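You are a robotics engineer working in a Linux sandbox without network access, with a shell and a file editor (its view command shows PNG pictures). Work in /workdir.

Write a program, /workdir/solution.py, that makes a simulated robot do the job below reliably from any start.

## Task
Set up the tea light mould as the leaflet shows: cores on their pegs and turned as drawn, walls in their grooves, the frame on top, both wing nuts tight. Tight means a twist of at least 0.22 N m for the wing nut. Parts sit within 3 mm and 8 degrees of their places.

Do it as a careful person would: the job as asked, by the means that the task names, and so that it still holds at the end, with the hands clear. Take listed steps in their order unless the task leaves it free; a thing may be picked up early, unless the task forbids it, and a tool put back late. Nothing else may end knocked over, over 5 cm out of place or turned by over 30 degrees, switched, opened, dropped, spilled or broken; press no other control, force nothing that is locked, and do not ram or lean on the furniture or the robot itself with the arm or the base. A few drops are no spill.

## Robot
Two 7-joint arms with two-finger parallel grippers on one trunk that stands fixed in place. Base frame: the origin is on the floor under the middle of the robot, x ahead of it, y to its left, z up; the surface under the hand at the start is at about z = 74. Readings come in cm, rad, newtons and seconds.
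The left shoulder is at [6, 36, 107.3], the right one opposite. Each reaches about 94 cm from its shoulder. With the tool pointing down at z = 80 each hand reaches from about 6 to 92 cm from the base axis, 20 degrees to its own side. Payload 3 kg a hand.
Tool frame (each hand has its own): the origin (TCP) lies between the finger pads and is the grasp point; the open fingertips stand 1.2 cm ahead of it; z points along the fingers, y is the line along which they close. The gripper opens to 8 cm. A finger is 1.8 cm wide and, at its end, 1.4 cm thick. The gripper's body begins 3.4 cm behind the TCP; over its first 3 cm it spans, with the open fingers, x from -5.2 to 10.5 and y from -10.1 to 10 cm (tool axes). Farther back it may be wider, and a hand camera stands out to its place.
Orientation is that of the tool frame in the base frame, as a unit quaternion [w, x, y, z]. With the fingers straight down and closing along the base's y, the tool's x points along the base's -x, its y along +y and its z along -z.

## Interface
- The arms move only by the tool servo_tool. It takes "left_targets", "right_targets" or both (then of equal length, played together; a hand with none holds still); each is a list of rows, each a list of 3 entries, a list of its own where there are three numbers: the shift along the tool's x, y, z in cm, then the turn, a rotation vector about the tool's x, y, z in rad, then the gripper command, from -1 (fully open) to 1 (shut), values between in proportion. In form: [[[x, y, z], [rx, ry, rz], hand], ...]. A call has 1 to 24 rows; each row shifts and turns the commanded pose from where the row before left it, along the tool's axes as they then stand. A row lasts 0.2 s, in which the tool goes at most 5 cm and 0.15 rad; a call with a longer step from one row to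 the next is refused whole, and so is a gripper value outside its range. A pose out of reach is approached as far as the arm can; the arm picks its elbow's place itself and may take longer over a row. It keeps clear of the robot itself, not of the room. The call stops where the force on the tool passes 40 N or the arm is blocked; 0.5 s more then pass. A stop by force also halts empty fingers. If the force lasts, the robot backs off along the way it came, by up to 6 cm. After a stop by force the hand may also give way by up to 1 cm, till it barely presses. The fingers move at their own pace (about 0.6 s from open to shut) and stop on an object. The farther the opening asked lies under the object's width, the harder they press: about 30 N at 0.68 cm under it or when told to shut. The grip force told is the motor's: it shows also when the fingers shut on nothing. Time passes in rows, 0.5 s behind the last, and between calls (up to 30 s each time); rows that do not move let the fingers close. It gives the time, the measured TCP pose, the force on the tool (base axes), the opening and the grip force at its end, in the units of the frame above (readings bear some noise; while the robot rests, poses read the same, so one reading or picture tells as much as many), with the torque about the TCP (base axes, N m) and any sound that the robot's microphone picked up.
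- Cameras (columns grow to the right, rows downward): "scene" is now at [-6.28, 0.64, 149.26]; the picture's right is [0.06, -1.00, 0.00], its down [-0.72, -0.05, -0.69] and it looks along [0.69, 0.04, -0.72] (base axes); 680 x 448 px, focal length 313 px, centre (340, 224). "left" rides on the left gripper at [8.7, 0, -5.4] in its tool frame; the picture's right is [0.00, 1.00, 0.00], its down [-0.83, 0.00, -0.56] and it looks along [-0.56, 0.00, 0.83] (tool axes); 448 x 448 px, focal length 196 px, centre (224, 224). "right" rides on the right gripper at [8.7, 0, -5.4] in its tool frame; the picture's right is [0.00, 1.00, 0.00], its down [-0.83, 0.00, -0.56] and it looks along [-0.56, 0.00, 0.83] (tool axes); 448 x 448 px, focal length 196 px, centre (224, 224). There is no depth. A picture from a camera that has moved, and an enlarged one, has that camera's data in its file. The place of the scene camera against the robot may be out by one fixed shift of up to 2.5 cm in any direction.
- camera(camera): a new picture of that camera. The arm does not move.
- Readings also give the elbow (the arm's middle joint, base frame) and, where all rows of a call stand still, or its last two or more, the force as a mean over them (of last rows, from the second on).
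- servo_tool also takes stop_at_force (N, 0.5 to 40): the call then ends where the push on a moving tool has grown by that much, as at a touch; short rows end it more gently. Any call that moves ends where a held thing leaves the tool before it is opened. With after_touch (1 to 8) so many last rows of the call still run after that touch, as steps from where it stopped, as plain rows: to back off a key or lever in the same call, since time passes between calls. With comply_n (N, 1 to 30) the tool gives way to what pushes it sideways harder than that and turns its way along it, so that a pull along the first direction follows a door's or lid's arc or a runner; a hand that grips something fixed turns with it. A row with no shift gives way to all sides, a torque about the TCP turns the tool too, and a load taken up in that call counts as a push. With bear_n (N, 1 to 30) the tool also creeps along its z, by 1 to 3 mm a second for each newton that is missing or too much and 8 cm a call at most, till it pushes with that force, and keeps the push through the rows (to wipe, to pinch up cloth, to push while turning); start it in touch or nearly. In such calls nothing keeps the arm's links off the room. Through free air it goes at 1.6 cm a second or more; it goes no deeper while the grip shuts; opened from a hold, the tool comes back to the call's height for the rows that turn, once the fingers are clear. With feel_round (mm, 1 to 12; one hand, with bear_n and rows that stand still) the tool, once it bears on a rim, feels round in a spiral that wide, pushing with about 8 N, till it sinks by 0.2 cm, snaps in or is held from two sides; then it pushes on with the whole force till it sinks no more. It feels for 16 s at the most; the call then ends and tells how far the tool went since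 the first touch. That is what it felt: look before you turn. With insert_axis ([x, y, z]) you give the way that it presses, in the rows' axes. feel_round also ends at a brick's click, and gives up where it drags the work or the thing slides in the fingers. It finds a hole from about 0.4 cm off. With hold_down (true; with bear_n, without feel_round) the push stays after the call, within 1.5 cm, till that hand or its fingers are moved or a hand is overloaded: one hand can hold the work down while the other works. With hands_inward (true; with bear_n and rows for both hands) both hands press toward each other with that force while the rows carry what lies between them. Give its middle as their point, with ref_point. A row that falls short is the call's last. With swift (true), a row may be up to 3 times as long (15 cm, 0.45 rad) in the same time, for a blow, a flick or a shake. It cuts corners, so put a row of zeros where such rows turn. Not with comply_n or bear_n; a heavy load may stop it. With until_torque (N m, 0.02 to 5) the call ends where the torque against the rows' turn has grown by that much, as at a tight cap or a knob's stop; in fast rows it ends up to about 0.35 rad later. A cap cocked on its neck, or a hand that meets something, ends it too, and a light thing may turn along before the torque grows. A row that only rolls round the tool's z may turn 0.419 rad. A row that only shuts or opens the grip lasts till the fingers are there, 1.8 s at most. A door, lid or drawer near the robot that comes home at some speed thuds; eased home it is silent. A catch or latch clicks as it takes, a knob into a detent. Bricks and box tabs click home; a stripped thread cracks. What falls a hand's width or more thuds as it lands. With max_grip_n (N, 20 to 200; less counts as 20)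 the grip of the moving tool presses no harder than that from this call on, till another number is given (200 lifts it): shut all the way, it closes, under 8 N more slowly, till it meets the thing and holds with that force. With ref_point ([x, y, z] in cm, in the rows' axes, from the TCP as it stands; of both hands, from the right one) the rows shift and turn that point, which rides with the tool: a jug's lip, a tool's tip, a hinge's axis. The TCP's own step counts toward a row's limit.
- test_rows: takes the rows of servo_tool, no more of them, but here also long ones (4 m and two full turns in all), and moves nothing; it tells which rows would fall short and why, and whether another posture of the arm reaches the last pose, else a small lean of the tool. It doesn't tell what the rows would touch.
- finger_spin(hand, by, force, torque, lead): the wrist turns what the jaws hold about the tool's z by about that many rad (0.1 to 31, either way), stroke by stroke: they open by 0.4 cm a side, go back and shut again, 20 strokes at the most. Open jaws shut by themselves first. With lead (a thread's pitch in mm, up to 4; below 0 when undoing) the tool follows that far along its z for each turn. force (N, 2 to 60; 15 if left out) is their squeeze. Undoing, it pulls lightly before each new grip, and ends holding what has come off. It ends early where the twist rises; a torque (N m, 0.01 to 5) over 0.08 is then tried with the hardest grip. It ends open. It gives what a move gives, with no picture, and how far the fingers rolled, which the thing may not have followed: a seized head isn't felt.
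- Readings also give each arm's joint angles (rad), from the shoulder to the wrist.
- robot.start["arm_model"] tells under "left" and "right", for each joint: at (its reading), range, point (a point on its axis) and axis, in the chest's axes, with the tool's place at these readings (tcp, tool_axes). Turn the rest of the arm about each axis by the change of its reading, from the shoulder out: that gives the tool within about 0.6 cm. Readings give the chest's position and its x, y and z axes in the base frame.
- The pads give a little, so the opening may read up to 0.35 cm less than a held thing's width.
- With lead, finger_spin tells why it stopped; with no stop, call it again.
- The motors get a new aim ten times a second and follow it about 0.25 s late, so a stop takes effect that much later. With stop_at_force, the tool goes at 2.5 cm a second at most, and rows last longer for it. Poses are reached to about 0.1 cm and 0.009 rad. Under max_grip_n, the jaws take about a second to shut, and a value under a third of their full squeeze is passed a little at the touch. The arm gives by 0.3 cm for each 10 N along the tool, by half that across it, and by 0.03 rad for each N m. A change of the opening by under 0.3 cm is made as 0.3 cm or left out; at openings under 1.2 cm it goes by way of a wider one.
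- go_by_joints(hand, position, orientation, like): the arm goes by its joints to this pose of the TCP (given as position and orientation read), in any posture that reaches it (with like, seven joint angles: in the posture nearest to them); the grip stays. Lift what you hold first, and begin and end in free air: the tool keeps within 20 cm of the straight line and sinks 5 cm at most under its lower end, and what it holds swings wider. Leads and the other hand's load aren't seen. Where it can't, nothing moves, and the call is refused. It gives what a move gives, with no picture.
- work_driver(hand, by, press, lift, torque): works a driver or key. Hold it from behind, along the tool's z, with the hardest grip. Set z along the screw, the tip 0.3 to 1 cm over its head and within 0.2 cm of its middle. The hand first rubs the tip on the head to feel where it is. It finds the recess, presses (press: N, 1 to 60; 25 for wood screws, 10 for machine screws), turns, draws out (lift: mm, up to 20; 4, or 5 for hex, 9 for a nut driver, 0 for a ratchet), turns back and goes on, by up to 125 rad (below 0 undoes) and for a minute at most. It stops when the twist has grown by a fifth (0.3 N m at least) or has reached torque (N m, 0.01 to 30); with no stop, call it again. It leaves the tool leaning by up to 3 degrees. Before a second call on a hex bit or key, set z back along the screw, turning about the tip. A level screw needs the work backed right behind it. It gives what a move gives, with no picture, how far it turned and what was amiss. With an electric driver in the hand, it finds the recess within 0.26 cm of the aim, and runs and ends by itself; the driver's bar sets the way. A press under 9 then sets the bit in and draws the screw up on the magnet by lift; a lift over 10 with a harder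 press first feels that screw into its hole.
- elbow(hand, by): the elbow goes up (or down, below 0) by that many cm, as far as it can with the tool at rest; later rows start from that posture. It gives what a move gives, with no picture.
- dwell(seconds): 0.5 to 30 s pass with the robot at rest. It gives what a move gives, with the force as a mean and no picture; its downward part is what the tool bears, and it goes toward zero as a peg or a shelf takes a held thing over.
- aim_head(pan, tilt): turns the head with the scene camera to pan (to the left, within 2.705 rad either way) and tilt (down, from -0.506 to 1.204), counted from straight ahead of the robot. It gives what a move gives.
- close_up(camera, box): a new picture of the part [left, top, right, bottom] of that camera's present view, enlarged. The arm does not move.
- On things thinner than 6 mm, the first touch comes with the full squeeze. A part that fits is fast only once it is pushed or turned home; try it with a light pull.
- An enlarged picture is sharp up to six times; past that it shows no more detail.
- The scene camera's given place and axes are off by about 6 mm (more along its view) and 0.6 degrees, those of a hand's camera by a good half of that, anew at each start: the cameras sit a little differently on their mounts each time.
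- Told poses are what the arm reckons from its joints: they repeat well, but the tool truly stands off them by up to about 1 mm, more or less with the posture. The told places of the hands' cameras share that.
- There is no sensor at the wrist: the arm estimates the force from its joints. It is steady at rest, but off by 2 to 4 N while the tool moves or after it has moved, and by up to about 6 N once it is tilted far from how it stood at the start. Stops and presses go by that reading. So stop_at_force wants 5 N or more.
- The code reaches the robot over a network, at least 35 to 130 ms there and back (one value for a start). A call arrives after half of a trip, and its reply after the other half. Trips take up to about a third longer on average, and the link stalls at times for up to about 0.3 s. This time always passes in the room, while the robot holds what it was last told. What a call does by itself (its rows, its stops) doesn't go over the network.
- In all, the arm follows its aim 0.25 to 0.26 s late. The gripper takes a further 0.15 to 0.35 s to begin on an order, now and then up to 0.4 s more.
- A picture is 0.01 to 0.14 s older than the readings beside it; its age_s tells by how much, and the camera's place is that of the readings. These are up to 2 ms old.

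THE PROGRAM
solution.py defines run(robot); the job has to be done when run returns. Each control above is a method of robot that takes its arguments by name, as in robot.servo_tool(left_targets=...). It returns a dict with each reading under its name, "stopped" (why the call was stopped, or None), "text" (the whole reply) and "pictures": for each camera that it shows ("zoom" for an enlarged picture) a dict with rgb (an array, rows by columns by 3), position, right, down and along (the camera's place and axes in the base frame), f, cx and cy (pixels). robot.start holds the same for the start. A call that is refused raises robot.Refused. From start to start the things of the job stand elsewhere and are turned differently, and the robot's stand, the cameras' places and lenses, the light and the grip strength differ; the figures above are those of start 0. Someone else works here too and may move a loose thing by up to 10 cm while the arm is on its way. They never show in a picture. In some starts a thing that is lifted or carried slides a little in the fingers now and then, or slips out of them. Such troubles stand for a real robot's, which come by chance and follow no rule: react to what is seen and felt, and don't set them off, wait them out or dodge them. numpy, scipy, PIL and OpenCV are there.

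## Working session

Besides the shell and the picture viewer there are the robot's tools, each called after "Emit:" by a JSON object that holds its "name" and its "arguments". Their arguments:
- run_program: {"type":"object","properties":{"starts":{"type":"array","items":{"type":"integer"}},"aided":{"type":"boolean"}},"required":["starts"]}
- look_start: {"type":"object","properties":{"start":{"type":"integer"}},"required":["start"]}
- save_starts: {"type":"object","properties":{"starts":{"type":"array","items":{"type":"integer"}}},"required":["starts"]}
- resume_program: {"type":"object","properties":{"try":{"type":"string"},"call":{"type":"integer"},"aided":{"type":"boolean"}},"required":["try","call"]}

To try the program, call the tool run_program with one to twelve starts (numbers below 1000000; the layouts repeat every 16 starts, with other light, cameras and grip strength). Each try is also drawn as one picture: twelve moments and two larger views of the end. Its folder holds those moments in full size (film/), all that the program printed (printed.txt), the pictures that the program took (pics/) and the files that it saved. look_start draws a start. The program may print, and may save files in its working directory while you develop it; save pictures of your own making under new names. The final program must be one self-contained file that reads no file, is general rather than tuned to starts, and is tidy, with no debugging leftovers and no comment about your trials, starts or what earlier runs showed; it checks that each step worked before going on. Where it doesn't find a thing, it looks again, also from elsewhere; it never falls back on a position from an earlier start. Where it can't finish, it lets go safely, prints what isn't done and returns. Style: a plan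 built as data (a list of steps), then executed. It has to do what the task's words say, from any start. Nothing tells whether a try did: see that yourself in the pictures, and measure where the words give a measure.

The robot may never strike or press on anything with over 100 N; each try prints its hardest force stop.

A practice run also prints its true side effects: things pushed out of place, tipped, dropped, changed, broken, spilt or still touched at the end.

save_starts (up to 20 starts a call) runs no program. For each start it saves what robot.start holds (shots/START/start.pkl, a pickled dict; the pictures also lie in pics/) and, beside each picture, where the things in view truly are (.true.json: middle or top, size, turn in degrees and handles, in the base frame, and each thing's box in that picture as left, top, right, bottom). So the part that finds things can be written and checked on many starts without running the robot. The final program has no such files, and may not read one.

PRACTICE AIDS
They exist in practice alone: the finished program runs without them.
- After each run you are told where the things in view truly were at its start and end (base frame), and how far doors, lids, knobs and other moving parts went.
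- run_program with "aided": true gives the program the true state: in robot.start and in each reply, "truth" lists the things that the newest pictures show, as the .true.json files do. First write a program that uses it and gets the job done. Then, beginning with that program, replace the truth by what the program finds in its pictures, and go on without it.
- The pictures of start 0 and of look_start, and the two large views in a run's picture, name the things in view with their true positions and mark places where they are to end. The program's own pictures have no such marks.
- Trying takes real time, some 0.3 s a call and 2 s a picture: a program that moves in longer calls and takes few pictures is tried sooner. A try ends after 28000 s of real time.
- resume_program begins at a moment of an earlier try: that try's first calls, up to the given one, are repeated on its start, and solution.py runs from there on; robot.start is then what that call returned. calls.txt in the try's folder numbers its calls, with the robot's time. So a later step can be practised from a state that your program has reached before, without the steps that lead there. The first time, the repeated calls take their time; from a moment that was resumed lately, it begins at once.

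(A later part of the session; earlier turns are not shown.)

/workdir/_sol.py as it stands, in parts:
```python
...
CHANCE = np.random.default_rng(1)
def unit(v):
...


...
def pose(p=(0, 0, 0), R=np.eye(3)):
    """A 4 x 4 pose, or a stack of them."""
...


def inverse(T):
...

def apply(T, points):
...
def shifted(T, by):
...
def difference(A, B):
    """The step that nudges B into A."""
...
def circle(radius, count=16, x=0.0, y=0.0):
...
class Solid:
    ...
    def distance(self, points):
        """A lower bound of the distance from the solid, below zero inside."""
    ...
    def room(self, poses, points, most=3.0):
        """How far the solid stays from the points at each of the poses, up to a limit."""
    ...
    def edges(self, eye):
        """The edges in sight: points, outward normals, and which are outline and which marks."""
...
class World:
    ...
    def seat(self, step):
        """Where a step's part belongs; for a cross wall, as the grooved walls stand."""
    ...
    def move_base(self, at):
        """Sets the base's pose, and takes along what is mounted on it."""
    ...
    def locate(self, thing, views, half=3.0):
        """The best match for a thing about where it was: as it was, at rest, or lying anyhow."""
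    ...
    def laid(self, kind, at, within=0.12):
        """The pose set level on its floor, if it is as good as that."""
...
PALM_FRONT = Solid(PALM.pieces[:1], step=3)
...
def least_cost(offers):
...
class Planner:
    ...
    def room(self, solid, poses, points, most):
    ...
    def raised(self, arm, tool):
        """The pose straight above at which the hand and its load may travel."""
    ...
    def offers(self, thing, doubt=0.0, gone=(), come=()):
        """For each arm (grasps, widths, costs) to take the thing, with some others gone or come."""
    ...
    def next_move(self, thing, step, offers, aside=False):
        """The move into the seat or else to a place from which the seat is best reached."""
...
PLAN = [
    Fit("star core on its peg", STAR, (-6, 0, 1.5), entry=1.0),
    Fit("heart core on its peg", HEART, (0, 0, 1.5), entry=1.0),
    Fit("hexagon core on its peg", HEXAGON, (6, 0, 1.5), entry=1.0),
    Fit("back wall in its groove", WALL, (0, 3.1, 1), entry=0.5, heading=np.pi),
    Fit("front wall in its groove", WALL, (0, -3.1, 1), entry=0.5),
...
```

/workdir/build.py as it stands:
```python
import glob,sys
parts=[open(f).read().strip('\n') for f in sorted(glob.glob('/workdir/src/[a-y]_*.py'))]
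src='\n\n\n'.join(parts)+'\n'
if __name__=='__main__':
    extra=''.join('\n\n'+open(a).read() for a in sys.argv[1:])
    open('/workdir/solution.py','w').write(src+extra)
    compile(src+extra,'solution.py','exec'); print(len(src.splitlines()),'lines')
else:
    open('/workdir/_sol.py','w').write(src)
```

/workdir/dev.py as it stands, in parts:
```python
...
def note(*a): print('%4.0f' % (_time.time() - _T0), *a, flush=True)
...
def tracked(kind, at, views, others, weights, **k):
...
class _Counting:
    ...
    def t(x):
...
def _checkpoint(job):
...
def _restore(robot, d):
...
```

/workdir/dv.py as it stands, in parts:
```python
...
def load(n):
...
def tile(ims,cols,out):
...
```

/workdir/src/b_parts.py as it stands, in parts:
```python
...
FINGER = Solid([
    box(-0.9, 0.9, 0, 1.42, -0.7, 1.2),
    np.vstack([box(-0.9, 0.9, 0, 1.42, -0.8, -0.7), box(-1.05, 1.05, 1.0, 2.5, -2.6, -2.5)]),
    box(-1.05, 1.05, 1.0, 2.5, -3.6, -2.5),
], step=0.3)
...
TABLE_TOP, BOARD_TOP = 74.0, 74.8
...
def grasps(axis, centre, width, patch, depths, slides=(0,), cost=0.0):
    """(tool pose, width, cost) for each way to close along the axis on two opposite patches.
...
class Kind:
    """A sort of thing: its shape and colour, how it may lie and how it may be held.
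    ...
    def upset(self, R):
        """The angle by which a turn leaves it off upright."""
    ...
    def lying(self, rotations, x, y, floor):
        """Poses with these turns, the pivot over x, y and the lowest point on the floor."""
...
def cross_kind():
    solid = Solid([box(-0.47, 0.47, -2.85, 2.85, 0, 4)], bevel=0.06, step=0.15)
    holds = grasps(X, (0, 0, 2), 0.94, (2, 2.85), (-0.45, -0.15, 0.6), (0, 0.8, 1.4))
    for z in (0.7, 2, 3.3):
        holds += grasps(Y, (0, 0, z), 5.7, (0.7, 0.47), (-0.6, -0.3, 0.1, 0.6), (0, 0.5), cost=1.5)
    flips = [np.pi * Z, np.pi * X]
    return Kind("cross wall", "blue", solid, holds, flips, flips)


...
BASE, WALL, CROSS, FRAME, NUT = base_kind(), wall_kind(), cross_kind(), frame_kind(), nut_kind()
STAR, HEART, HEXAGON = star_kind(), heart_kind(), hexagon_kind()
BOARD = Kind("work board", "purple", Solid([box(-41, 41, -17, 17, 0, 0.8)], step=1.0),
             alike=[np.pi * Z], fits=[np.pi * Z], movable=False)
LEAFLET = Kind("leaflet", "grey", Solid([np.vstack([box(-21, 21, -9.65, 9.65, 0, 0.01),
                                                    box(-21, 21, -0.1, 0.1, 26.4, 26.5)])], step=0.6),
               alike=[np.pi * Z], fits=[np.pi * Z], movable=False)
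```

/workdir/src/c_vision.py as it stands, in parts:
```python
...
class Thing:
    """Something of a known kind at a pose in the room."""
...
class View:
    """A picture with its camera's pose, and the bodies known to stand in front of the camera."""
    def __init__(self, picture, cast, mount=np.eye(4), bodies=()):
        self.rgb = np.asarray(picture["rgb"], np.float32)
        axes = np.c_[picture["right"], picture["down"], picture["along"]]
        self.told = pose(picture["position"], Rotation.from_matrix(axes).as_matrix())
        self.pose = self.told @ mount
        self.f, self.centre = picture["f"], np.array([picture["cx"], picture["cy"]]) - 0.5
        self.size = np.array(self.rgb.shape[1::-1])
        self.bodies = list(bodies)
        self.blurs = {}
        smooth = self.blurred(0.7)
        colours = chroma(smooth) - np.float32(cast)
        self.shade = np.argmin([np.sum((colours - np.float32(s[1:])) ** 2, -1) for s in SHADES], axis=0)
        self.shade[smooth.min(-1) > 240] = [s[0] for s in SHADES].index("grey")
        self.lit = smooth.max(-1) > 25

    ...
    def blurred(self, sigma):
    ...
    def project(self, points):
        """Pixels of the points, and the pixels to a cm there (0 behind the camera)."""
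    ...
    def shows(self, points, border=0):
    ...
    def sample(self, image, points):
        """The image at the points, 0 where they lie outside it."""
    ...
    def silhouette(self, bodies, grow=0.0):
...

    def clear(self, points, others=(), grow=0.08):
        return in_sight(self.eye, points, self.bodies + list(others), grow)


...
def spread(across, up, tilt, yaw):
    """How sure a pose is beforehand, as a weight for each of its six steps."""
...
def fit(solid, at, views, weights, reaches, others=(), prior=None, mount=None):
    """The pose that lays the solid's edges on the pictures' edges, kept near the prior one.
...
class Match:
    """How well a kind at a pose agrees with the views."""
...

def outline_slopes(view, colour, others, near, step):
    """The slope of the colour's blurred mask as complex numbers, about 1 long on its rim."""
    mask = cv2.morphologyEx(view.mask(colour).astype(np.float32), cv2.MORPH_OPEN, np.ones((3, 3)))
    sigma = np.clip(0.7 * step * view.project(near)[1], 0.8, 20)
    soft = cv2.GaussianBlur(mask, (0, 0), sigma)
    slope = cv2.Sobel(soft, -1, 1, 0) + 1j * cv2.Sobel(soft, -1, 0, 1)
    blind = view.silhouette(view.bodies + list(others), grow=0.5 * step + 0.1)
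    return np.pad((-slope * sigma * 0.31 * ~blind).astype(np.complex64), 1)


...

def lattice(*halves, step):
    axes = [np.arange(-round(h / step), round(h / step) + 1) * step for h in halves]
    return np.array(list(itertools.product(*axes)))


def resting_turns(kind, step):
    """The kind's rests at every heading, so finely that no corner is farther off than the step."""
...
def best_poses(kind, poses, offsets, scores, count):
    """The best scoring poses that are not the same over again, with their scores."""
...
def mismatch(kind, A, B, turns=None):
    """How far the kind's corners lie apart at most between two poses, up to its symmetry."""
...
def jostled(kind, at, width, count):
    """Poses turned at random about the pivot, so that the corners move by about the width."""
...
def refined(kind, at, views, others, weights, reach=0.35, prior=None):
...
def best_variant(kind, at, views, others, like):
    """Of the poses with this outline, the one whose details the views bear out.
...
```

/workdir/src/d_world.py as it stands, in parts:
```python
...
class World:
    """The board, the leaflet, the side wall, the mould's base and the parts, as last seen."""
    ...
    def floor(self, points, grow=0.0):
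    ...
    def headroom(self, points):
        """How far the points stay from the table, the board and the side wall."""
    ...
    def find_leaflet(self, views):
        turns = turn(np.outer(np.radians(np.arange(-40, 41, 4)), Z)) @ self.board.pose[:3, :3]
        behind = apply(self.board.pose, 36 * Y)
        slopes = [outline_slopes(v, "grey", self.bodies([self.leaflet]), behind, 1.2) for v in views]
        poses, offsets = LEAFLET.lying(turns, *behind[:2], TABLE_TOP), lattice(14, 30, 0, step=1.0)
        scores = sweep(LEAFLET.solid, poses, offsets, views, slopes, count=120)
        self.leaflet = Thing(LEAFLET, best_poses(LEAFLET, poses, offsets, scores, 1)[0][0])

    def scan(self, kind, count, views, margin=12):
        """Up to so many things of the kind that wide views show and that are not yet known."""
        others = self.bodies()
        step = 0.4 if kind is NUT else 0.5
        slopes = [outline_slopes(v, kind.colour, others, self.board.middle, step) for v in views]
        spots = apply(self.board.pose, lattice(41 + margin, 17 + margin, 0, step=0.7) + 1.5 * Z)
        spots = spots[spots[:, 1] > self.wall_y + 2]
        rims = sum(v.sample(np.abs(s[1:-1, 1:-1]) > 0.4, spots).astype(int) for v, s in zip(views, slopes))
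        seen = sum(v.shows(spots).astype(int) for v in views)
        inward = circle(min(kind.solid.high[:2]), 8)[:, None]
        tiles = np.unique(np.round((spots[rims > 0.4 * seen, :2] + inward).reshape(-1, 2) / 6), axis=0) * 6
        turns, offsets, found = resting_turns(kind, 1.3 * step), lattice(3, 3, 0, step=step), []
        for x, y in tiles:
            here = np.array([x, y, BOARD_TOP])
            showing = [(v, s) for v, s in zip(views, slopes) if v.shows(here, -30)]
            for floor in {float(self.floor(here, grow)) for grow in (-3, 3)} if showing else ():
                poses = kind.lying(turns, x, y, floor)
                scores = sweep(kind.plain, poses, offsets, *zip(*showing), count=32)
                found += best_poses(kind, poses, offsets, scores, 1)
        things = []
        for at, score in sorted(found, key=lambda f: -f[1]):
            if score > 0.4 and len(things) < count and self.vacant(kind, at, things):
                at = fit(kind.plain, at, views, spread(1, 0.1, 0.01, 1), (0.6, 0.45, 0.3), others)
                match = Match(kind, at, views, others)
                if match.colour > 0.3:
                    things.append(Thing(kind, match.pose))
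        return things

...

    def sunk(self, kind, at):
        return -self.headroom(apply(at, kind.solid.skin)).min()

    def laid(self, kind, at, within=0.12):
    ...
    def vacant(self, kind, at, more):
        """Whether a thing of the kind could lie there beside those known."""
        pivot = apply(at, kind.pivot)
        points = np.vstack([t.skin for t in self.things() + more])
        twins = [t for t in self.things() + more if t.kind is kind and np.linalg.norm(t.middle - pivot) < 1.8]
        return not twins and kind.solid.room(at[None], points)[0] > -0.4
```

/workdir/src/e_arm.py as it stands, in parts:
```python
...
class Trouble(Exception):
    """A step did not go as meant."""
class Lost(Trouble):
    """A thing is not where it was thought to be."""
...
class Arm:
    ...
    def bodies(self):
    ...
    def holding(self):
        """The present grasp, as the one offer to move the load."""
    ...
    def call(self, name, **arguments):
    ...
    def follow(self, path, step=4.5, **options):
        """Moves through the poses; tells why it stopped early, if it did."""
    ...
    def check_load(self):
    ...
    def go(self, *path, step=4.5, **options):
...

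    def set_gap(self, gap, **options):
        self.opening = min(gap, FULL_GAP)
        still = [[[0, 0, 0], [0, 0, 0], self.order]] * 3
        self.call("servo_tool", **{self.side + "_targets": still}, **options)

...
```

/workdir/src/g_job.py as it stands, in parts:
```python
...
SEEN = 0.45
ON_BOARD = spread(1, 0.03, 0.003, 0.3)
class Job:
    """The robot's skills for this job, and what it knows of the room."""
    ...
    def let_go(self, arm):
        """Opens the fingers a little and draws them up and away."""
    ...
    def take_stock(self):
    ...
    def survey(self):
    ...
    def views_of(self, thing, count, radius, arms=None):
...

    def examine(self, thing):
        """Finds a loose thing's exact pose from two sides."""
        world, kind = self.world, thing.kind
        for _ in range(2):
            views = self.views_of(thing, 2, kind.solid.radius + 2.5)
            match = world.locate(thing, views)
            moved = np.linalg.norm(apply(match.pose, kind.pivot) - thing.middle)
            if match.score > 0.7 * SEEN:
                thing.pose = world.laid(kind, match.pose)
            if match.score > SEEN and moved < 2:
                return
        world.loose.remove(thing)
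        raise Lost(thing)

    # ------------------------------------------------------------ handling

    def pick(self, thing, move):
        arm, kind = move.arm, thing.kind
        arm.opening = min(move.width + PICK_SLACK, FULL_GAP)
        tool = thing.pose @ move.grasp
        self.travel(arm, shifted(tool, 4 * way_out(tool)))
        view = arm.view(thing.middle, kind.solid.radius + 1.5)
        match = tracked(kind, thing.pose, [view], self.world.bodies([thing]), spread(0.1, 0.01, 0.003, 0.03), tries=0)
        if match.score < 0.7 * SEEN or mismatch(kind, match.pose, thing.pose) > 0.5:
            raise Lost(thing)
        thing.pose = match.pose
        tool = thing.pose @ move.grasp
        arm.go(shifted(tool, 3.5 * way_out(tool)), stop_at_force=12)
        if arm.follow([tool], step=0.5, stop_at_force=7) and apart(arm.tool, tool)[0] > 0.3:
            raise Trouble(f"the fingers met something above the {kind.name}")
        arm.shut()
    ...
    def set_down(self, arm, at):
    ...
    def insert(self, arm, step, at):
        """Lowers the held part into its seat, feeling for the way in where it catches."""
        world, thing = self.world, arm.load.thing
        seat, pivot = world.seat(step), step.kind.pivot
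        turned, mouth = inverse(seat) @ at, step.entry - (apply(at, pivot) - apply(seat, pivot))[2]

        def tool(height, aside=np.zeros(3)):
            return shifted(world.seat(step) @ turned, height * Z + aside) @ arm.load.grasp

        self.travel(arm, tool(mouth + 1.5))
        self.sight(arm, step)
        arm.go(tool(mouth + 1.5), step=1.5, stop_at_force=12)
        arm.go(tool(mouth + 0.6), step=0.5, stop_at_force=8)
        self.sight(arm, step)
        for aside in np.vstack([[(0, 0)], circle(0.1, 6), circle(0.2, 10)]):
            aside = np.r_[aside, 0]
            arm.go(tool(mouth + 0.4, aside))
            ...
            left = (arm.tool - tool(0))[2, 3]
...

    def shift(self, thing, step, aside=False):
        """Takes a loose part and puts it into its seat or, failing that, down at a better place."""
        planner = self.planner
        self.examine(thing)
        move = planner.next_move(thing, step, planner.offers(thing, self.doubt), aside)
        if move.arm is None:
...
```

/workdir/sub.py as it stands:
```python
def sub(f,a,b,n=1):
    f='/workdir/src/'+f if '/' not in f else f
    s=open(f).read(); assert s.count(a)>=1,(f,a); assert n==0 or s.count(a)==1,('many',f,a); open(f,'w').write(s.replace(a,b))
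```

```bash
cd /workdir && python3 - <<'E'
from sub import sub
s=open('src/g_job.py').read()
i=s.index('    def examine(self'); j=s.index('    # ------------------------------------------------------------ handling')
s=s[:i]+'''    def examine(self, thing):
        """Finds a loose thing's exact pose from two sides."""
        world, kind = self.world, thing.kind
        for _ in range(2):
            match = world.locate(thing, self.views_of(thing, 2, kind.solid.radius + 2.5))
            if match.score < 0.7 * SEEN:
                break
            moved = np.linalg.norm(apply(match.pose, kind.pivot) - thing.middle)
            thing.socket_seen &= len(kind.variants) <= 2 or mismatch(kind, match.pose, thing.pose, kind.fits) < 0.8
            thing.pose = world.laid(kind, match.pose, 0.18)
            if match.score > SEEN and moved < 2:
                return
        world.loose.remove(thing)
        raise Lost(thing)

    def inspect(self):
        """Looks the mould over; a part that is not in its place counts as loose again."""
        world, base = self.world, self.world.base
        views = self.views_of(base, 2, 15)
        match = tracked(BASE, base.pose, views, world.bodies([base]), ON_BOARD, enough=0.5, tries=6)
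        if match.score < 0.7 * SEEN:
            raise Lost(base)
        world.move_base(match.pose)
        for step, thing in list(self.fitted.items()):
            match = refined(thing.kind, thing.pose, views, world.bodies([thing]), spread(0.1, 0.1, 0.02, 0.02), 0.25)
            off = difference(match.pose @ pose(step.kind.pivot), base.pose @ step.place @ pose(step.kind.pivot))
            note("  inspect", step.words[:14], "e%.2f" % match.edges, off[:3], "%.2f" % mismatch(step.kind, match.pose, base.pose @ step.place, step.kind.fits))
            thing.pose = match.pose

'''+s[j:]
i=s.index('        for aside in np.vstack'); j=s.index('    def shift(self')
s=s[:i]+'''        for aside in np.vstack([[OFFSET], circle(0.1, 6), circle(0.2, 10)]):
            aside = np.r_[aside, 0]
            arm.go(tool(mouth + 0.4, aside))
            arm.follow([tool(mouth - 0.5, aside)], step=0.1, stop_at_force=6) or arm.follow(
                [tool(-0.3, aside)], step=0.25, stop_at_force=8)
            left = (arm.tool - tool(0))[2, 3]
            note("insert", aside, "left %.2f" % left, arm.readings[arm.side + "_force"])
            if left > 0.22:
                reply = arm.press(10, feel_round=4)
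                left = (arm.tool - tool(0))[2, 3]
                note("feel", (arm.tool - tool(0))[:3, 3], arm.readings[arm.side + "_force"], reply["stopped"], reply["time"])
            if left < 0.22:
                return
            arm.go(shifted(arm.aim, max(0.2, mouth + 0.4 - left) * Z), step=0.5)
        raise Trouble(f"the {thing.kind.name} does not go into its place")

'''+s[j:]
s+='''
    # ------------------------------------------------------------ keeping order

    def step_for(self, thing):
        return next(s for s in PLAN if isinstance(s, Fit) and s.kind is thing.kind and s not in self.fitted)

    def hemmed_in(self, thing):
        """Whether the parts that go in before it would leave the hand no room at a loose part."""
        world, planner = self.world, self.planner
        earlier = PLAN[:PLAN.index(self.step_for(thing))]
        come = [Thing(s.kind, world.seat(s)) for s in earlier if s not in self.fitted]
        if not come or BASE.plain.distance(apply(inverse(world.base.pose), thing.skin)).min() > 9:
            return False
        later = least_cost(planner.offers(thing, gone=world.loose, come=come))
        return later > 10 and later > least_cost(planner.offers(thing)) + 5

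    def in_the_way(self, thing):
        """The loose neighbour that keeps the hand from a part, if there is one."""
        planner = self.planner
        near = sorted(self.world.loose, key=lambda t: np.linalg.norm(t.skin - thing.middle, axis=1).min())
        near = [t for t in near if t is not thing]
        if least_cost(planner.offers(thing)) == np.inf:
            for count in range(1, min(4, len(near) + 1)):
                if least_cost(planner.offers(thing, gone=near[:count])) < np.inf:
                    return near[count - 1]
        return None

    def advance(self, step):
        """Makes the next move towards having a step's part in its place."""
        world = self.world
        things = [t for t in world.loose if t.kind is step.kind]
        if not things:
            self.survey()
            return
        thing = min(things, key=lambda t: min(least_cost(self.planner.offers(t)), 30) + self.doubt * CHANCE.random()
                    + 8 * t.kind.upset(t.pose[:3, :3]) + 0.05 * np.linalg.norm(t.middle - world.base.middle))
        aside = next((t for t in world.loose if t is not thing and self.hemmed_in(t)), None)
        if aside is None:
            self.examine(thing)
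            aside = self.in_the_way(thing)
        if aside is None:
            self.shift(thing, step)
        else:
            self.examine(aside)
            self.shift(aside, self.step_for(aside), aside=True)

    def free_hands(self):
        """Puts down what a hand holds, and lifts both hands clear."""
        for arm in self.arms:
            if arm.load:
                thing = arm.load.thing
                move = self.planner.next_move(thing, self.step_for(thing), arm.holding(), aside=True)
                if move.arm is None:
                    raise Trouble(f"there is no place for the {thing.kind.name}")
                self.set_down(arm, move.to)
            elif arm.opening < arm.gap - 0.3:
                self.let_go(arm)
            arm.go(self.planner.raised(arm, arm.aim))

    def recover(self, trouble):
        if isinstance(trouble, Lost) and trouble.thing in self.world.loose:
            trouble.thing.pose = self.world.laid(trouble.thing.kind, trouble.thing.pose, np.inf)
            trouble.thing.socket_seen = len(trouble.thing.kind.variants) <= 2
        self.free_hands()
        if isinstance(trouble, Lost):
            self.survey()
'''
s=s.replace('''        planner = self.planner
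        self.examine(thing)
        move =''','''        planner = self.planner
        move =''')
open('src/g_job.py','w').write(s)
sub('e_arm.py','''    def set_gap(self''','''    def press(self, force, **options):
        """Creeps straight down till the tool bears with the force."""
        still = [[[0, 0, 0], [0, 0, 0], self.order]] * 5
        reply = self.call("servo_tool", **{self.side + "_targets": still}, bear_n=force,
                          insert_axis=(-self.tool[2, :3]).tolist(), **options)
        self.aim = self.tool
        self.check_load()
        return reply

    def set_gap(self''')
E
cat > dev_run.py <<'E'
def run(robot):
    global OFFSET
    job = _restore(_Counting(robot), _pickle.loads(CP)) if 'CP' in globals() else Job(_Counting(robot))
    try:
        if job.world.base is None: job.take_stock()
        for step in PLAN[:STEPS]:
            if step in job.fitted: continue
            note('STEP', step.words, 'cp', _checkpoint(job))
            OFFSET = unit(CHANCE.normal(size=2)) * 0.17
            for _ in range(6):
                try:
                    job.advance(step)
                except Trouble as t:
                    note('TROUBLE', t); job.recover(t)
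                if step in job.fitted: break
            else: break
            if PLAN.index(step) in (2, 4, 8, 9): job.inspect()
        note('END cp', _checkpoint(job))
    except Exception:
        note(_tb.format_exc()[-700:])
STEPS = 11
E
cat > mkcp.py <<'E'
import sys,glob
f='/workdir/runs/%s/cp%s.pkl'%(sys.argv[1],sys.argv[2])
import pickle,zlib,base64
d=pickle.load(open(f,'rb'))
for k,p in d['start']['pictures'].items(): p['rgb']=p['rgb'][::2,::2]
open('/workdir/dev_cp.py','w').write('import zlib as _z, base64 as _b\nCP=_z.decompress(_b.b85decode(%r))\n'%base64.b85encode(zlib.compress(pickle.dumps(d))))
E
python3 build.py dev.py dev_run.py
```

```text
1846 lines
```

Emit:
{"name": "run_program", "arguments": {"starts": [5], "aided": true}}

```text
start 5: the program ran to its end; ended at 315 s after 130 calls; force stops 0; side effects: none; picture: runs/020_start5/film.png
truly, at the start (base frame, cm): mould base middle [65.6, 0.0, 78.8], turned -90.0 degrees; star core middle [77.1, -7.8, 76.1], turned -111.0 degrees; heart core middle [74.6, 8.0, 76.1], turned 1.0 degrees; hexagon core middle [69.0, -37.9, 76.1], turned 145.0 degrees; grooved wall middle [66.0, 39.1, 77.0], turned -32.0 degrees; grooved wall middle [53.7, -31.9, 77.0], turned 87.0 degrees; cross wall middle [69.1, 21.9, 76.8], turned -108.0 degrees; cross wall middle [56.1, 21.0, 76.8], turned 119.0 degrees; cross wall middle [76.0, -19.9, 76.8], turned -46.0 degrees; cross wall middle [64.3, -27.7, 76.8], turned 27.0 degrees; clamp frame middle [53.8, 0.0, 75.3], turned -90.0 degrees; wing nut middle [48.6, 22.0, 75.5], turned -52.0 degrees; wing nut middle [69.5, -28.3, 75.5], turned -117.0 degrees; work board middle [65.6, 0.0, 74.4], turned -90.0 degrees
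truly, at the end (base frame, cm): mould base middle [65.6, 0.0, 78.8], turned -90.0 degrees; star core middle [69.6, -1.2, 78.0], turned -143.0 degrees; heart core middle [74.6, 8.0, 76.1], turned 1.0 degrees; hexagon core middle [69.0, -37.9, 76.1], turned 145.0 degrees; grooved wall middle [66.0, 39.1, 77.0], turned -32.0 degrees; grooved wall middle [53.7, -31.9, 77.0], turned 87.0 degrees; cross wall middle [69.1, 21.9, 76.8], turned -108.0 degrees; cross wall middle [56.1, 21.0, 76.8], turned 119.0 degrees; cross wall middle [76.0, -19.9, 76.8], turned -46.0 degrees; cross wall middle [64.3, -27.7, 76.8], turned 27.0 degrees; clamp frame middle [53.8, 0.0, 75.3], turned -90.0 degrees; wing nut middle [48.6, 22.0, 75.5], turned -52.0 degrees; wing nut middle [69.5, -28.3, 75.5], turned -117.0 degrees; work board middle [65.6, 0.0, 74.4], turned -90.0 degrees

  42 mount right [-0.39  0.01 -0.05  0.29  0.32 -0.54] base [65.41 -0.   74.83] yaw -89.55
  58 mount left [-0.3  -0.15  0.49  0.21  0.34 -0.49] base [65.49  0.06 74.8 ] yaw -89.31
  66 parts star(77.0,-7.4) hear(74.5,8.3) hexa(68.9,-37.8) cros(76.0,-19.5) cros(68.7,22.1) cros(64.1,-27.6) cros(55.7,20.9) clam(53.4,0.0) groo(53.6,-32.0) groo(65.6,39.2) wing(69.2,-28.4) wing(48.2,22.0)
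  66 STEP star core on its peg cp 40
  78     o001_loc_star e0.72 c0.69 [76.78 -7.79 76.15] moved [-0.26 -0.34 -0.08] up [-0.01 -0.01  1.  ] off level 0.03
  79   move star core right cost 0.9 w3.16 tilt 0>0 home grasp [-0.08 -0.12  2.1 ]
  86     o002_tr_star e0.80 c0.70 [0.06 0.05 0.  ] [-0.  -0.  -0.1]
  88   gap 3.10 29.0 [-0.9, -1.2, 1.0]
  91     o003_tr_star e0.85 c0.87 [0.05 0.   0.02] [ 0.2 -1.3  0.2]
  97   STOP servo_tool stopped in row 23 (right hand): the held thing left the tool; the commanded pose is now th
  97 TROUBLE the star core slipped out of the fingers
 116 parts star(67.6,-5.5) hear(74.7,8.6) hexa(68.9,-37.8) cros(68.7,22.1) cros(76.0,-19.5) cros(64.1,-27.6) cros(55.7,20.9) clam(53.4,0.0) groo(53.6,-32.0) groo(65.6,39.2) wing(69.2,-28.4) wing(48.2,22.0)
 127     o004_loc_star e0.37 c0.41 [68.88 -1.71 77.69] moved [1.3  3.79 1.54] up [-0.7  -0.69 -0.16] off level 2.06
 127 TROUBLE the star core is not where it was
 148 parts hear(74.5,8.3) hexa(68.9,-37.8) cros(55.7,20.9) cros(64.1,-27.6) cros(76.0,-19.5) cros(68.7,22.1) clam(53.4,0.0) groo(53.6,-32.0) groo(65.6,39.2) wing(48.2,22.0) wing(69.4,-27.9)
 170 parts hear(74.6,8.6) hexa(68.9,-37.8) cros(76.0,-19.5) cros(68.7,22.1) cros(55.7,20.9) cros(64.1,-27.6) clam(53.4,0.0) groo(53.6,-32.0) groo(65.6,39.2) wing(48.2,22.0) wing(69.4,-27.9)
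 193 parts hear(74.5,8.6) hexa(68.9,-37.8) cros(68.7,22.1) cros(76.0,-19.5) cros(64.1,-27.6) cros(55.7,20.9) clam(53.4,0.0) groo(53.6,-32.0) groo(65.6,39.2) wing(69.4,-27.9) wing(48.2,22.0)
 217 parts star(70.1,-1.0) hear(74.4,8.3) hexa(68.9,-37.8) cros(55.7,20.9) cros(64.1,-27.6) cros(76.0,-19.5) cros(68.7,22.1) clam(53.4,0.0) groo(53.9,-29.9) groo(65.6,39.2) wing(48.2,22.0) wing(69.4,-27.9)
 230     o005_loc_star e0.34 c0.74 [69.73 -0.58 76.38] moved [-0.36  0.38  0.12] up [0.95 0.27 0.13] off level 0.45
 230 TROUBLE the star core is not where it was
 252 parts star(70.0,-0.9) hear(74.5,8.5) hexa(68.9,-37.8) cros(76.0,-19.5) cros(68.7,22.1) cros(55.7,20.9) cros(64.1,-27.6) clam(53.4,0.0) groo(53.6,-32.0) groo(65.6,39.2) wing(48.2,22.0) wing(69.5,-28.1)
 252 END cp 130
```

```bash
cd /workdir && python3 mont.py pics/a.png 2 0.8 runs/020_start5/o00{4,5}*.jpg; sed -n 45,62p runs/020_start5/calls.txt | tr '\n' ';'
```

```text
45 101.1 s close_up;46 108.6 s servo_tool;47 113.4 s servo_tool;48 113.5 s close_up;49 115.0 s servo_tool;50 117.2 s servo_tool;51 118.9 s servo_tool;52 120.1 s servo_tool;53 121.2 s servo_tool;54 121.3 s close_up;55 127.6 s servo_tool;56 128.5 s servo_tool;57 129.3 s servo_tool;58 133.6 s servo_tool;59 137.0 s servo_tool;60 137.1 s camera;61 139.8 s servo_tool;62 139.9 s camera;
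```

View /workdir/pics/a.png

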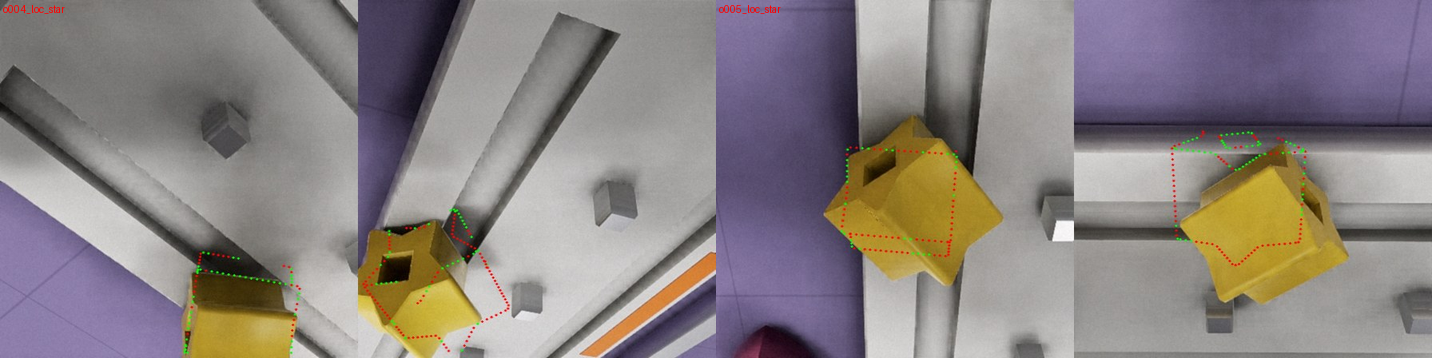

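```bash
cd /workdir && python3 - <<'E'
from sub import sub
s=open('src/c_vision.py').read()
i=s.index('def outline_slopes'); j=s.index('def lattice')
s=s[:i]+'''def outline_slopes(view, colour, things, near, step):
    """Maps of the rims of a colour's patches that the known things leave unexplained.

    The first holds the rim's outward normal as a complex number. Where the colour tells nothing, in
    front of known things of that colour, the second holds the squared normal of any edge.
    """
    mask = cv2.morphologyEx(view.mask(colour).astype(np.float32), cv2.MORPH_OPEN, np.ones((3, 3)))
    sigma = np.clip(0.7 * step * view.project(near)[1], 0.8, 20)
    soft = cv2.GaussianBlur(mask, (0, 0), sigma)
    slope = cv2.Sobel(soft, -1, 1, 0) + 1j * cv2.Sobel(soft, -1, 0, 1)
    hand = view.silhouette(view.bodies, grow=0.5 * step + 0.1)
    blind = view.silhouette([t.body for t in things if t.kind.colour == colour], grow=0.5 * step + 0.1)
    bright = np.log(view.blurred(1.0).sum(-1) + 30)
    edge = cv2.Sobel(bright, -1, 1, 0) + 1j * cv2.Sobel(bright, -1, 0, 1)
    edge = edge ** 2 / (np.abs(edge) ** 2 + 0.04) * ~view.known_edges(things)
    edge = cv2.GaussianBlur(np.dstack([edge.real, edge.imag]), (0, 0), sigma) @ [1, 1j] * max(1, 0.5 * sigma)
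    edge *= (blind & ~hand & ~view.silhouette([t.body for t in things if t.kind is LEAFLET], 2)) / (1 + np.abs(edge))
    maps = [-slope * sigma * 0.31 * ~(blind | hand)] + [1.5 * edge] * bool(edge.any())
    return [np.pad(m.astype(np.complex64), 1) for m in maps]


def sweep(solid, poses, offsets, views, slopes, count=48):
    """For each pose and each offset from it, how well the outline lies on the maps' rims."""
    parallel = np.sum(np.abs(solid.t @ solid.t.T) > 0.99, axis=1)
    draw = np.random.default_rng(0).exponential(size=len(parallel)) * parallel ** 0.7
    pick = np.argsort(draw + 1e6 * solid.marked)[:6 * count]
    p, t, n1, n2 = solid.p[pick], solid.t[pick], solid.n1[pick], solid.n2[pick]
    total = np.zeros((len(poses), len(offsets)), np.float32)
    for view, maps in zip(views, slopes):
        shifts = (offsets @ view.pose[:3, :3]).astype(np.float32)
        for first in range(0, len(poses), 32):
            seen = inverse(view.pose) @ poses[first:first + 32]
            sight = inverse(seen)[:, None, :3, 3] - p
            outline = (np.sum(sight * n1, -1) > 0) != (np.sum(sight * n2, -1) > 0)
            k = np.argsort(~outline, axis=1, kind="stable")[:, :count]
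            m = np.cross(t[k], np.take_along_axis(sight, k[..., None], 1))
            m *= np.sign(np.sum(m * (n1 + n2)[k], -1, keepdims=True))
            m = unit((m @ np.swapaxes(seen[:, :3, :3], 1, 2))[..., :2]) @ [1, -1j]
            used = np.take_along_axis(outline, k, 1)
            share = used / (used.sum(1, keepdims=True) + 1)
            local = apply(seen, p[k]).astype(np.float32)
            x, y, z = (local[..., i, None] + shifts[:, i] for i in range(3))
            scale = np.float32(view.f) / np.maximum(z, 0.5)
            u = np.clip(x * scale + np.float32(view.centre[0] + 1.5), 0, view.size[0] + 1).astype(np.int32)
            v = np.clip(y * scale + np.float32(view.centre[1] + 1.5), 0, view.size[1] + 1).astype(np.int32)
            pixels = v * (view.size[0] + 2) + u
            for power, image in enumerate(maps, 1):
                normals = (share * m ** power).astype(np.complex64)
                total[first:first + 32] += (normals[:, None] @ image.ravel()[pixels])[:, 0].real
    return total


'''+s[j:]
open('src/c_vision.py','w').write(s)
sub('c_vision.py','''    def clear(self, points''','''    def known_edges(self, things):
        """The pixels near the edges that the things show."""
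        key = b"".join(t.pose.tobytes() for t in things)
        if key not in self.drawn:
            image = np.zeros(self.rgb.shape[:2], np.uint8)
            for thing in things:
                points = apply(thing.pose, thing.kind.solid.edges(apply(inverse(thing.pose), self.eye))[0])
                points = points[self.shows(points)]
                points = points[self.clear(points, [t.body for t in things if t is not thing], 0)]
                for uv, scale in zip(*self.project(points)):
                    cv2.circle(image, tuple(uv.round().astype(int).tolist()), int(2 + 0.16 * scale), 1, -1)
            self.drawn = {key: image > 0}
        return self.drawn[key]

    def clear(self, points''')
sub('c_vision.py','''        self.blurs = {}
''','''        self.blurs, self.drawn = {}, {}
''')
s=open('src/d_world.py').read()
i=s.index('    def scan(self'); j=s.index('    def sunk(')
s=s[:i]+'''    def floors(self, spot, size):
        """The heights at which a thing of the size may lie about a spot: table, board or mould."""
        floors = {float(self.floor(spot, grow)) for grow in (-3, 3)}
        if self.base and BASE.plain.distance(apply(inverse(self.base.pose), spot) * (1, 1, 0)) < 2 + 0.4 * size:
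            top = max([BOARD_TOP + 2.5] + [t.skin[:, 2].max() for t in self.placed if t.kind is not NUT])
            floors |= set(np.arange(BOARD_TOP + 0.75, top + 0.4, 0.75))
        return np.array(sorted(floors))

    def rest_search(self, kind, spot, half, step, views, slopes, count):
        """The best outlines of a thing that lies level about a spot, with their scores."""
        poses = kind.lying(resting_turns(kind, 1.5 * step), *spot[:2], 0)
        lifts = np.outer(self.floors(spot, kind.solid.radius), Z)
        offsets = (lattice(half, half, 0, step=step) + lifts[:, None]).reshape(-1, 3)
        return best_poses(kind, poses, offsets, sweep(kind.plain, poses, offsets, views, slopes, 32), count)

    def scan(self, kind, count, views, margin=12):
        """Up to so many things of the kind that wide views show and that are not yet known."""
        others, known = self.bodies(), self.things()
        step = 0.4 if kind is NUT else 0.5
        slopes = [outline_slopes(v, kind.colour, known, self.board.middle, step) for v in views]
        spots = apply(self.board.pose, lattice(41 + margin, 17 + margin, 0, step=0.7) + 1.5 * Z)
        spots = spots[spots[:, 1] > self.wall_y + 2]
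        if self.base:
            spots = np.vstack([spots, apply(self.base.pose, lattice(14, 6, 2.8, step=0.7) + 4.5 * Z)])
        rims = sum(v.sample(np.abs(sum(s)[1:-1, 1:-1]) > 0.4, spots).astype(int) for v, s in zip(views, slopes))
        seen = sum(v.shows(spots).astype(int) for v in views)
        inward = circle(min(kind.solid.high[:2]), 8)[:, None]
        tiles = np.unique(np.round((spots[rims > 0.4 * seen, :2] + inward).reshape(-1, 2) / 6), axis=0) * 6
        found, things = [], []
        for x, y in tiles:
            spot = np.array([x, y, BOARD_TOP])
            showing = [(v, s) for v, s in zip(views, slopes) if v.shows(spot, -30)]
            if showing:
                found += self.rest_search(kind, spot, 3, step, *zip(*showing), 1)
        for at, score in sorted(found, key=lambda f: -f[1]):
            if score > 0.4 and len(things) < count and self.vacant(kind, at, things):
                at = fit(kind.plain, at, views, spread(1, 0.1, 0.01, 1), (0.6, 0.45, 0.3), others)
                if Match(kind, at, views, others).colour > 0.3:
                    things.append(Thing(kind, at))
        return things

    def locate(self, thing, views):
        """The best match for a thing about where it was: as it was, lying level, or lying anyhow."""
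        kind, known, near = thing.kind, self.things([thing]), thing.middle
        others, long = self.bodies([thing]), kind.solid.radius > 5
        step, free = 0.4 if long else 0.25, spread(2, 1, 0.5, 1)

        def best(poses):
            matches = [refined(kind, at, views, others, free) for at in poses]
            return max(matches, key=lambda m: m.score - max(0, self.sunk(thing, m.pose) - 0.25))

        def slopes(cell):
            return [outline_slopes(v, kind.colour, known, near, cell) for v in views]

        starts = [at for at, _ in self.rest_search(kind, near, 3, step, views, slopes(step), 4)]
        match = best([thing.pose] + starts)
        if match.score < 0.62 or self.sunk(thing, match.pose) > 0.25:
            starts.append(match.pose)
            for width, count, cell in ((3.0, 1500, 0.7), (1.2, 800, 0.4), (0.4, 400, 0.25)):
                cell *= 1.4 if long else 1
                poses = np.vstack([starts] + [jostled(kind, at, width, count // len(starts)) for at in starts])
                offsets = lattice(*[(1 + (width > 2)) * cell] * 3, step=cell)
                scores = sweep(kind.plain, poses, offsets, views, slopes(cell))
                starts = [at for at, _ in best_poses(kind, poses, offsets, scores, 10)]
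            match = best([match.pose] + starts)
        match = best_variant(kind, match.pose, views, others, thing.pose)
        return refined(kind, match.pose, views, others, free, 0.17)

'''+s[j:]
open('src/d_world.py','w').write(s)
sub('d_world.py','''    def sunk(self, kind, at):
        return -self.headroom(apply(at, kind.solid.skin)).min()
''','''    def sunk(self, thing, at):
        """How deep a thing at the pose would stand in the table, the board or the mould."""
        skin = apply(at, thing.kind.solid.skin)
        solids = [t.body for t in [self.base] + self.placed if t is not thing]
        return -min([self.headroom(skin).min()] + [s.distance(apply(inverse(T), skin)).min() for s, T in solids])
''')
sub('d_world.py','''        points = np.vstack([t.skin for t in self.things() + more])
''','''        points = np.vstack([t.skin for t in self.things() + more])
        at = shifted(at, np.outer((0, 0.8), Z))
''')
sub('d_world.py','''kind.solid.room(at[None], points)[0] > -0.4''','''kind.solid.room(at, points).max() > -0.4''')
sub('d_world.py','''outline_slopes(v, "grey", self.bodies([self.leaflet]), behind, 1.2) for v in views]''','''outline_slopes(v, "grey", self.things([self.leaflet]), behind, 1.2)[:1] for v in views]''')
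sub('b_parts.py','''    flips = [np.pi * Z, np.pi * X]
    return Kind("cross''','''    for y in (-2, 0, 2):
        holds += grasps(Z, (0, y, 2), 4.0, (0.8, 0.47), (-0.6, -0.3, 0.1), (0, 0.5), cost=2)
    flips = [np.pi * Z, np.pi * X]
    return Kind("cross''')
E
cat > t_loc.py <<'E'
from vt import *
import pickle,glob,os
np.set_printoptions(precision=2,suppress=True,linewidth=200)
KINDS={k.name:k for k in (BASE,WALL,CROSS,FRAME,NUT,STAR,HEART,HEXAGON,BOARD,LEAFLET)}
def world(d):
    W=World()
    def t(x):
        th=Thing(KINDS[x[0]],x[1]); th.socket_seen=x[2]; return th
    W.board,W.leaflet,W.base,W.wall_y=t(d['board']),t(d['leaflet']),t(d['base']),d['wall_y']
    W.loose,W.placed=[t(x) for x in d['loose']],[t(x) for x in d['placed']]; return W
def views(ds):
    out=[]
    for d in ds:
        v=View.__new__(View); v.__dict__.update(d); v.rgb=v.rgb.astype(np.float32); v.drawn={}; v.bodies=[(FINGER if s=='FINGER' else PALM_FRONT,T) for s,T in v.bodies]; out.append(v)
    return out
def case(f):
    d=pickle.load(open(f,'rb')); W=world(d['world']); k=KINDS[d['kind']]
    th=min([t for t in W.things() if t.kind is k],key=lambda t:np.abs(t.pose-d['at']).sum()); return d,W,th,views(d['views'])
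if __name__=='__main__':
    ims=[]
    for f in sys.argv[1:]:
        d,W,th,V=case(f); t0=time.time(); m=W.locate(th,V)
        print(f[5:],'%.1fs e%.2f c%.2f'%(time.time()-t0,m.edges,m.colour),apply(m.pose,th.kind.pivot),m.pose[2,:3],'sunk %.2f'%W.sunk(th,m.pose))
        ims+=[cv2.resize(draw(v,[(th.kind,m.pose)]),(330,330)) for v in V]
    tile(ims,min(len(ims),6),'pics/a.png')
E
python3 t_loc.py runs/020_start5/o00{1,4,5}_loc*.pkl runs/018_start5/o028*.pkl; python3 build.py dev.py dev_run.py
```

```text
020_start5/o001_loc_star.pkl 1.1s e0.72 c0.69 [76.78 -7.79 76.15] [-0.01 -0.01  1.  ] sunk 0.02
020_start5/o004_loc_star.pkl 1.1s e0.88 c0.80 [69.46 -1.29 77.84] [0.01 1.   0.  ] sunk -0.11
020_start5/o005_loc_star.pkl 0.3s e0.82 c0.92 [69.52 -1.26 77.79] [-0.    1.    0.01] sunk -0.08
018_start5/o028_loc_grooved.pkl 0.4s e0.84 c0.80 [ 53.45 -31.93  77.07] [-0.    0.01  1.  ] sunk 0.00
1890 lines
```

Emit:
{"name": "run_program", "arguments": {"starts": [1,4], "aided": true}}

```text
start 1: the program ran to its end; ended at 318 s after 151 calls; force stops 0; side effects: none; picture: runs/021_start1/film.png
truly, at the start (base frame, cm): mould base middle [51.2, 9.9, 78.8], turned -90.0 degrees; star core middle [60.6, 5.6, 76.1], turned -142.0 degrees; heart core middle [53.3, 38.5, 76.1], turned 87.0 degrees; hexagon core middle [54.2, -33.3, 75.3], turned -141.0 degrees; grooved wall middle [38.7, 44.6, 77.0], turned -53.0 degrees; grooved wall middle [39.9, -24.5, 77.0], turned 149.0 degrees; cross wall middle [59.3, 27.3, 76.8], turned 150.0 degrees; cross wall middle [33.1, 31.4, 76.6], turned -69.0 degrees; cross wall middle [56.0, -12.8, 76.8], turned -36.0 degrees; cross wall middle [43.8, -11.6, 76.8], turned -162.0 degrees; clamp frame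 middle [39.4, 9.8, 75.3], turned -90.0 degrees; wing nut middle [49.1, 50.0, 75.5], turned -30.0 degrees; wing nut middle [67.4, 1.8, 75.5], turned 110.0 degrees; work board middle [51.2, 9.9, 74.4], turned -90.0 degrees; mould leaflet middle [84.7, 6.1, 87.3], turned -96.0 degrees
truly, at the end (base frame, cm): mould base middle [51.2, 9.9, 78.8], turned -90.0 degrees; star core middle [51.4, 15.9, 77.7], turned -91.0 degrees; heart core middle [51.2, 9.9, 77.7], turned -90.0 degrees; hexagon core middle [44.8, -22.4, 76.3], turned -88.0 degrees; grooved wall middle [38.7, 44.6, 77.0], turned -53.0 degrees; grooved wall middle [39.9, -24.5, 77.0], turned 149.0 degrees; cross wall middle [59.3, 27.3, 76.8], turned 150.0 degrees; cross wall middle [33.1, 31.4, 76.6], turned -69.0 degrees; cross wall middle [56.0, -12.8, 76.8], turned -36.0 degrees; cross wall middle [43.8, -11.6, 76.8], turned -162.0 degrees; clamp frame middle [39.4, 9.8, 75.3], turned -90.0 degrees; wing nut middle [49.1, 50.0, 75.5], turned -30.0 degrees; wing nut middle [67.4, 1.8, 75.5], turned 110.0 degrees
from two sides; the commanded pose is now the measured one 211.6
 198 STEP hexagon core on its peg cp 101
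 208   STOP servo_tool stopped in row 6 (right hand): the arm was blocked; the commanded pose is now the measured
 208 TROUBLE a move of the right arm ended early: stopped in row 6 (right hand): the arm was blocked; the commanded pose is now the measured one
 218     o016_loc_hexagon e0.76 c0.77 [ 54.17 -33.13  75.29] moved [-0.29 -0.13 -0.03] up [-0.04 -0.02  1.  ] off level 0.16
 219   move hexagon core right cost 3.2 w2.93 tilt 0>0 home grasp [ 0.2  -0.35  2.7 ]
 224     o017_tr_hexagon e0.80 c0.67 [-0.05 -0.03 -0.  ] [0.  0.  0.5]
 226   STOP servo_tool stopped in row 7 (right hand): the arm was blocked; the commanded pose is now the measured
 226 TROUBLE the fingers met something above the hexagon core
 234   STOP servo_tool stopped in row 12 (right hand): the arm was blocked (forearm on something outside); the co
 234 TROUBLE a move of the right arm ended early: stopped in row 12 (right hand): the arm was blocked (forearm on something outside); the commanded pose is now the measured one
 242     o018_loc_hexagon e0.83 c0.73 [ 54.24 -33.15  75.2 ] moved [ 0.13  0.01 -0.15] up [-0.02  0.02  1.  ] off level 0.22
 243   move hexagon core right cost 3.4 w2.93 tilt 2>0 home grasp [-0.2   0.35  2.7 ]
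 248     o019_tr_hexagon e0.79 c0.68 [-0.03 -0.02  0.  ] [0.  0.  0.2]
 251   gap 2.89 21.6 [1.3, -0.5, -1.3]
 254     o020_tr_hexagon e0.80 c0.85 [-0.1   0.05  0.2 ] [ 0.2 -0.3  0. ]
 259   STOP servo_tool stopped in row 7 (right hand): the held thing left the tool; the commanded pose is now the
 259 TROUBLE the hexagon core slipped out of the fingers
 269   STOP servo_tool stopped in row 6 (right hand): the arm was blocked (forearm on something outside); the com
 269 ne 1610, in survey
    views = sum(self.overview().values(), [])
                ~~~~~~~~~~~~~^^
  File "solution.py", line 1549, in overview
    self.travel(arm, tools[np.argmax(reached & (q[:, 3] > 1.1))])
    ~~~~~~~~~~~^^^^^^^^^^^^^^^^^^^^^^^^^^^^^^^^^^^^^^^^^^^^^^^^^^
  File "solution.py", line 1512, in travel
    arm.go(*self.planner.route(arm, goal))
    ~~~~~~^^^^^^^^^^^^^^^^^^^^^^^^^^^^^^^^
  File "solution.py", line 1147, in go
    raise Trouble(f"a move of the {self.side} arm ended early: {stopped}")
<run_path>.Trouble: a move of the right arm ended early: stopped in row 6 (right hand): the arm was blocked (forearm on something outside); the commanded pose is now the measured one

start 4: the program ran to its end; ended at 60 s after 27 calls; force stops 0; side effects: none; picture: runs/021_start4/film.png
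truly, at the start (base frame, cm): mould base middle [60.3, 8.6, 78.8], turned -88.0 degrees; star core middle [69.1, -29.5, 76.1], turned 158.0 degrees; heart core middle [76.4, 16.1, 76.1], turned -68.0 degrees; hexagon core middle [41.5, -7.2, 75.3], turned 91.0 degrees; grooved wall middle [67.3, 27.5, 77.0], turned 173.0 degrees; grooved wall middle [47.0, -27.5, 77.0], turned -92.0 degrees; cross wall middle [55.2, 34.0, 76.8], turned -16.0 degrees; cross wall middle [68.7, 18.5, 76.8], turned -143.0 degrees; cross wall middle [80.0, -15.0, 76.5], turned -114.0 degrees; cross wall middle [58.9, -17.2, 76.8], turned -170.0 degrees; clamp frame middle [48.5, 8.2, 75.3], turned -88.0 degrees; wing nut middle [68.3, 9.7, 75.5], turned 58.0 degrees; wing nut middle [63.3, -14.5, 75.5], turned 4.0 degrees; work board middle [60.3, 8.6, 74.4], turned -88.0 degrees
truly, at the end (base frame, cm): mould base middle [60.3, 8.6, 78.8], turned -88.0 degrees; star core middle [69.1, -29.5, 76.1], turned 158.0 degrees; heart core middle [76.4, 16.1, 76.1], turned -68.0 degrees; hexagon core middle [41.5, -7.2, 75.3], turned 91.0 degrees; grooved wall middle [67.3, 27.5, 77.0], turned 173.0 degrees; grooved wall middle [47.0, -27.5, 77.0], turned -92.0 degrees; cross wall middle [55.2, 34.0, 76.8], turned -16.0 degrees; cross wall middle [68.7, 18.5, 76.8], turned -143.0 degrees; cross wall middle [80.0, -15.0, 76.5], turned -114.0 degrees; cross wall middle [58.9, -17.2, 76.8], turned -170.0 degrees; clamp frame middle [48.5, 8.2, 75.3], turned -88.0 degrees; wing nut middle [68.3, 9.7, 75.5], turned 58.0 degrees; wing nut middle [63.3, -14.5, 75.5], turned 4.0 degrees
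  27 parts star(70.0,-29.9) hear(77.5,15.5) hexa(42.1,-7.4) cros(69.0,17.9) cros(59.6,-17.9) cros(55.6,33.6) cros(80.6,-15.6) clam(49.0,7.7) groo(67.3,27.3) groo(47.6,-27.9) wing(68.7,9.2) wing(63.6,-15.2)
  47 mount right [ 0.19 -0.26 -0.6   0.39  0.15 -0.23] base [60.38  8.55 74.8 ] yaw -87.85
  49   STOP servo_tool stopped in row 13 (right hand): the arm was blocked; the commanded pose is now the measure
  49 solution.py", line 1939, in g
    r = f(self, *a, **k); after(self, r, *a); return r
  File "solution.py", line 1579, in calibrate
    self.travel(arm, tool)
    ~~~~~~~~~~~^^^^^^^^^^^
  File "solution.py", line 1511, in travel
    self.park(self.planner.other(arm))
    ~~~~~~~~~^^^^^^^^^^^^^^^^^^^^^^^^^
  File "solution.py", line 1508, in park
    arm.go(*self.planner.route(arm, rest))
    ~~~~~~^^^^^^^^^^^^^^^^^^^^^^^^^^^^^^^^
  File "solution.py", line 1147, in go
    raise Trouble(f"a move of the {self.side} arm ended early: {stopped}")
<run_path>.Trouble: a move of the right arm ended early: stopped in row 13 (right hand): the arm was blocked; the commanded pose is now the measured one
```

```bash
cd /workdir; grep -E "insert|feel|inspect" runs/021_start1/printed.txt | cut -c1-260; ls runs/021_start4/film; python3 mont.py pics/a.png 2 1 $(ls runs/021_start4/film/* | tail -4 | head -2) $(ls runs/021_start1/film/* | tail -4 | head -2)
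```

```text
 142 insert [ 0.08 -0.15  0.  ] left 0.79 [-0.1, 1.8, 1.4]
 149 feel [ 0.03  0.04 -0.27] [-0.6, 1.4, 0.6] stopped in row 5 (left hand): it sank and bears again, or is held from two sides; the commanded pose is now the measured one 167.6
 189 insert [-0.06 -0.16  0.  ] left 0.95 [-0.4, 1.4, 0.3]
 195 feel [ 0.05 -0.06  0.03] [-0.3, 0.6, 2.0] stopped in row 5 (left hand): it sank and bears again, or is held from two sides; the commanded pose is now the measured one 211.6
00_0s.png
01_4s.png
02_4s.png
03_9s.png
04_15s.png
05_36s.png
06_36s.png
07_44s.png
08_51s.png
09_60s.png
10_60s.png
11_60s.png
```

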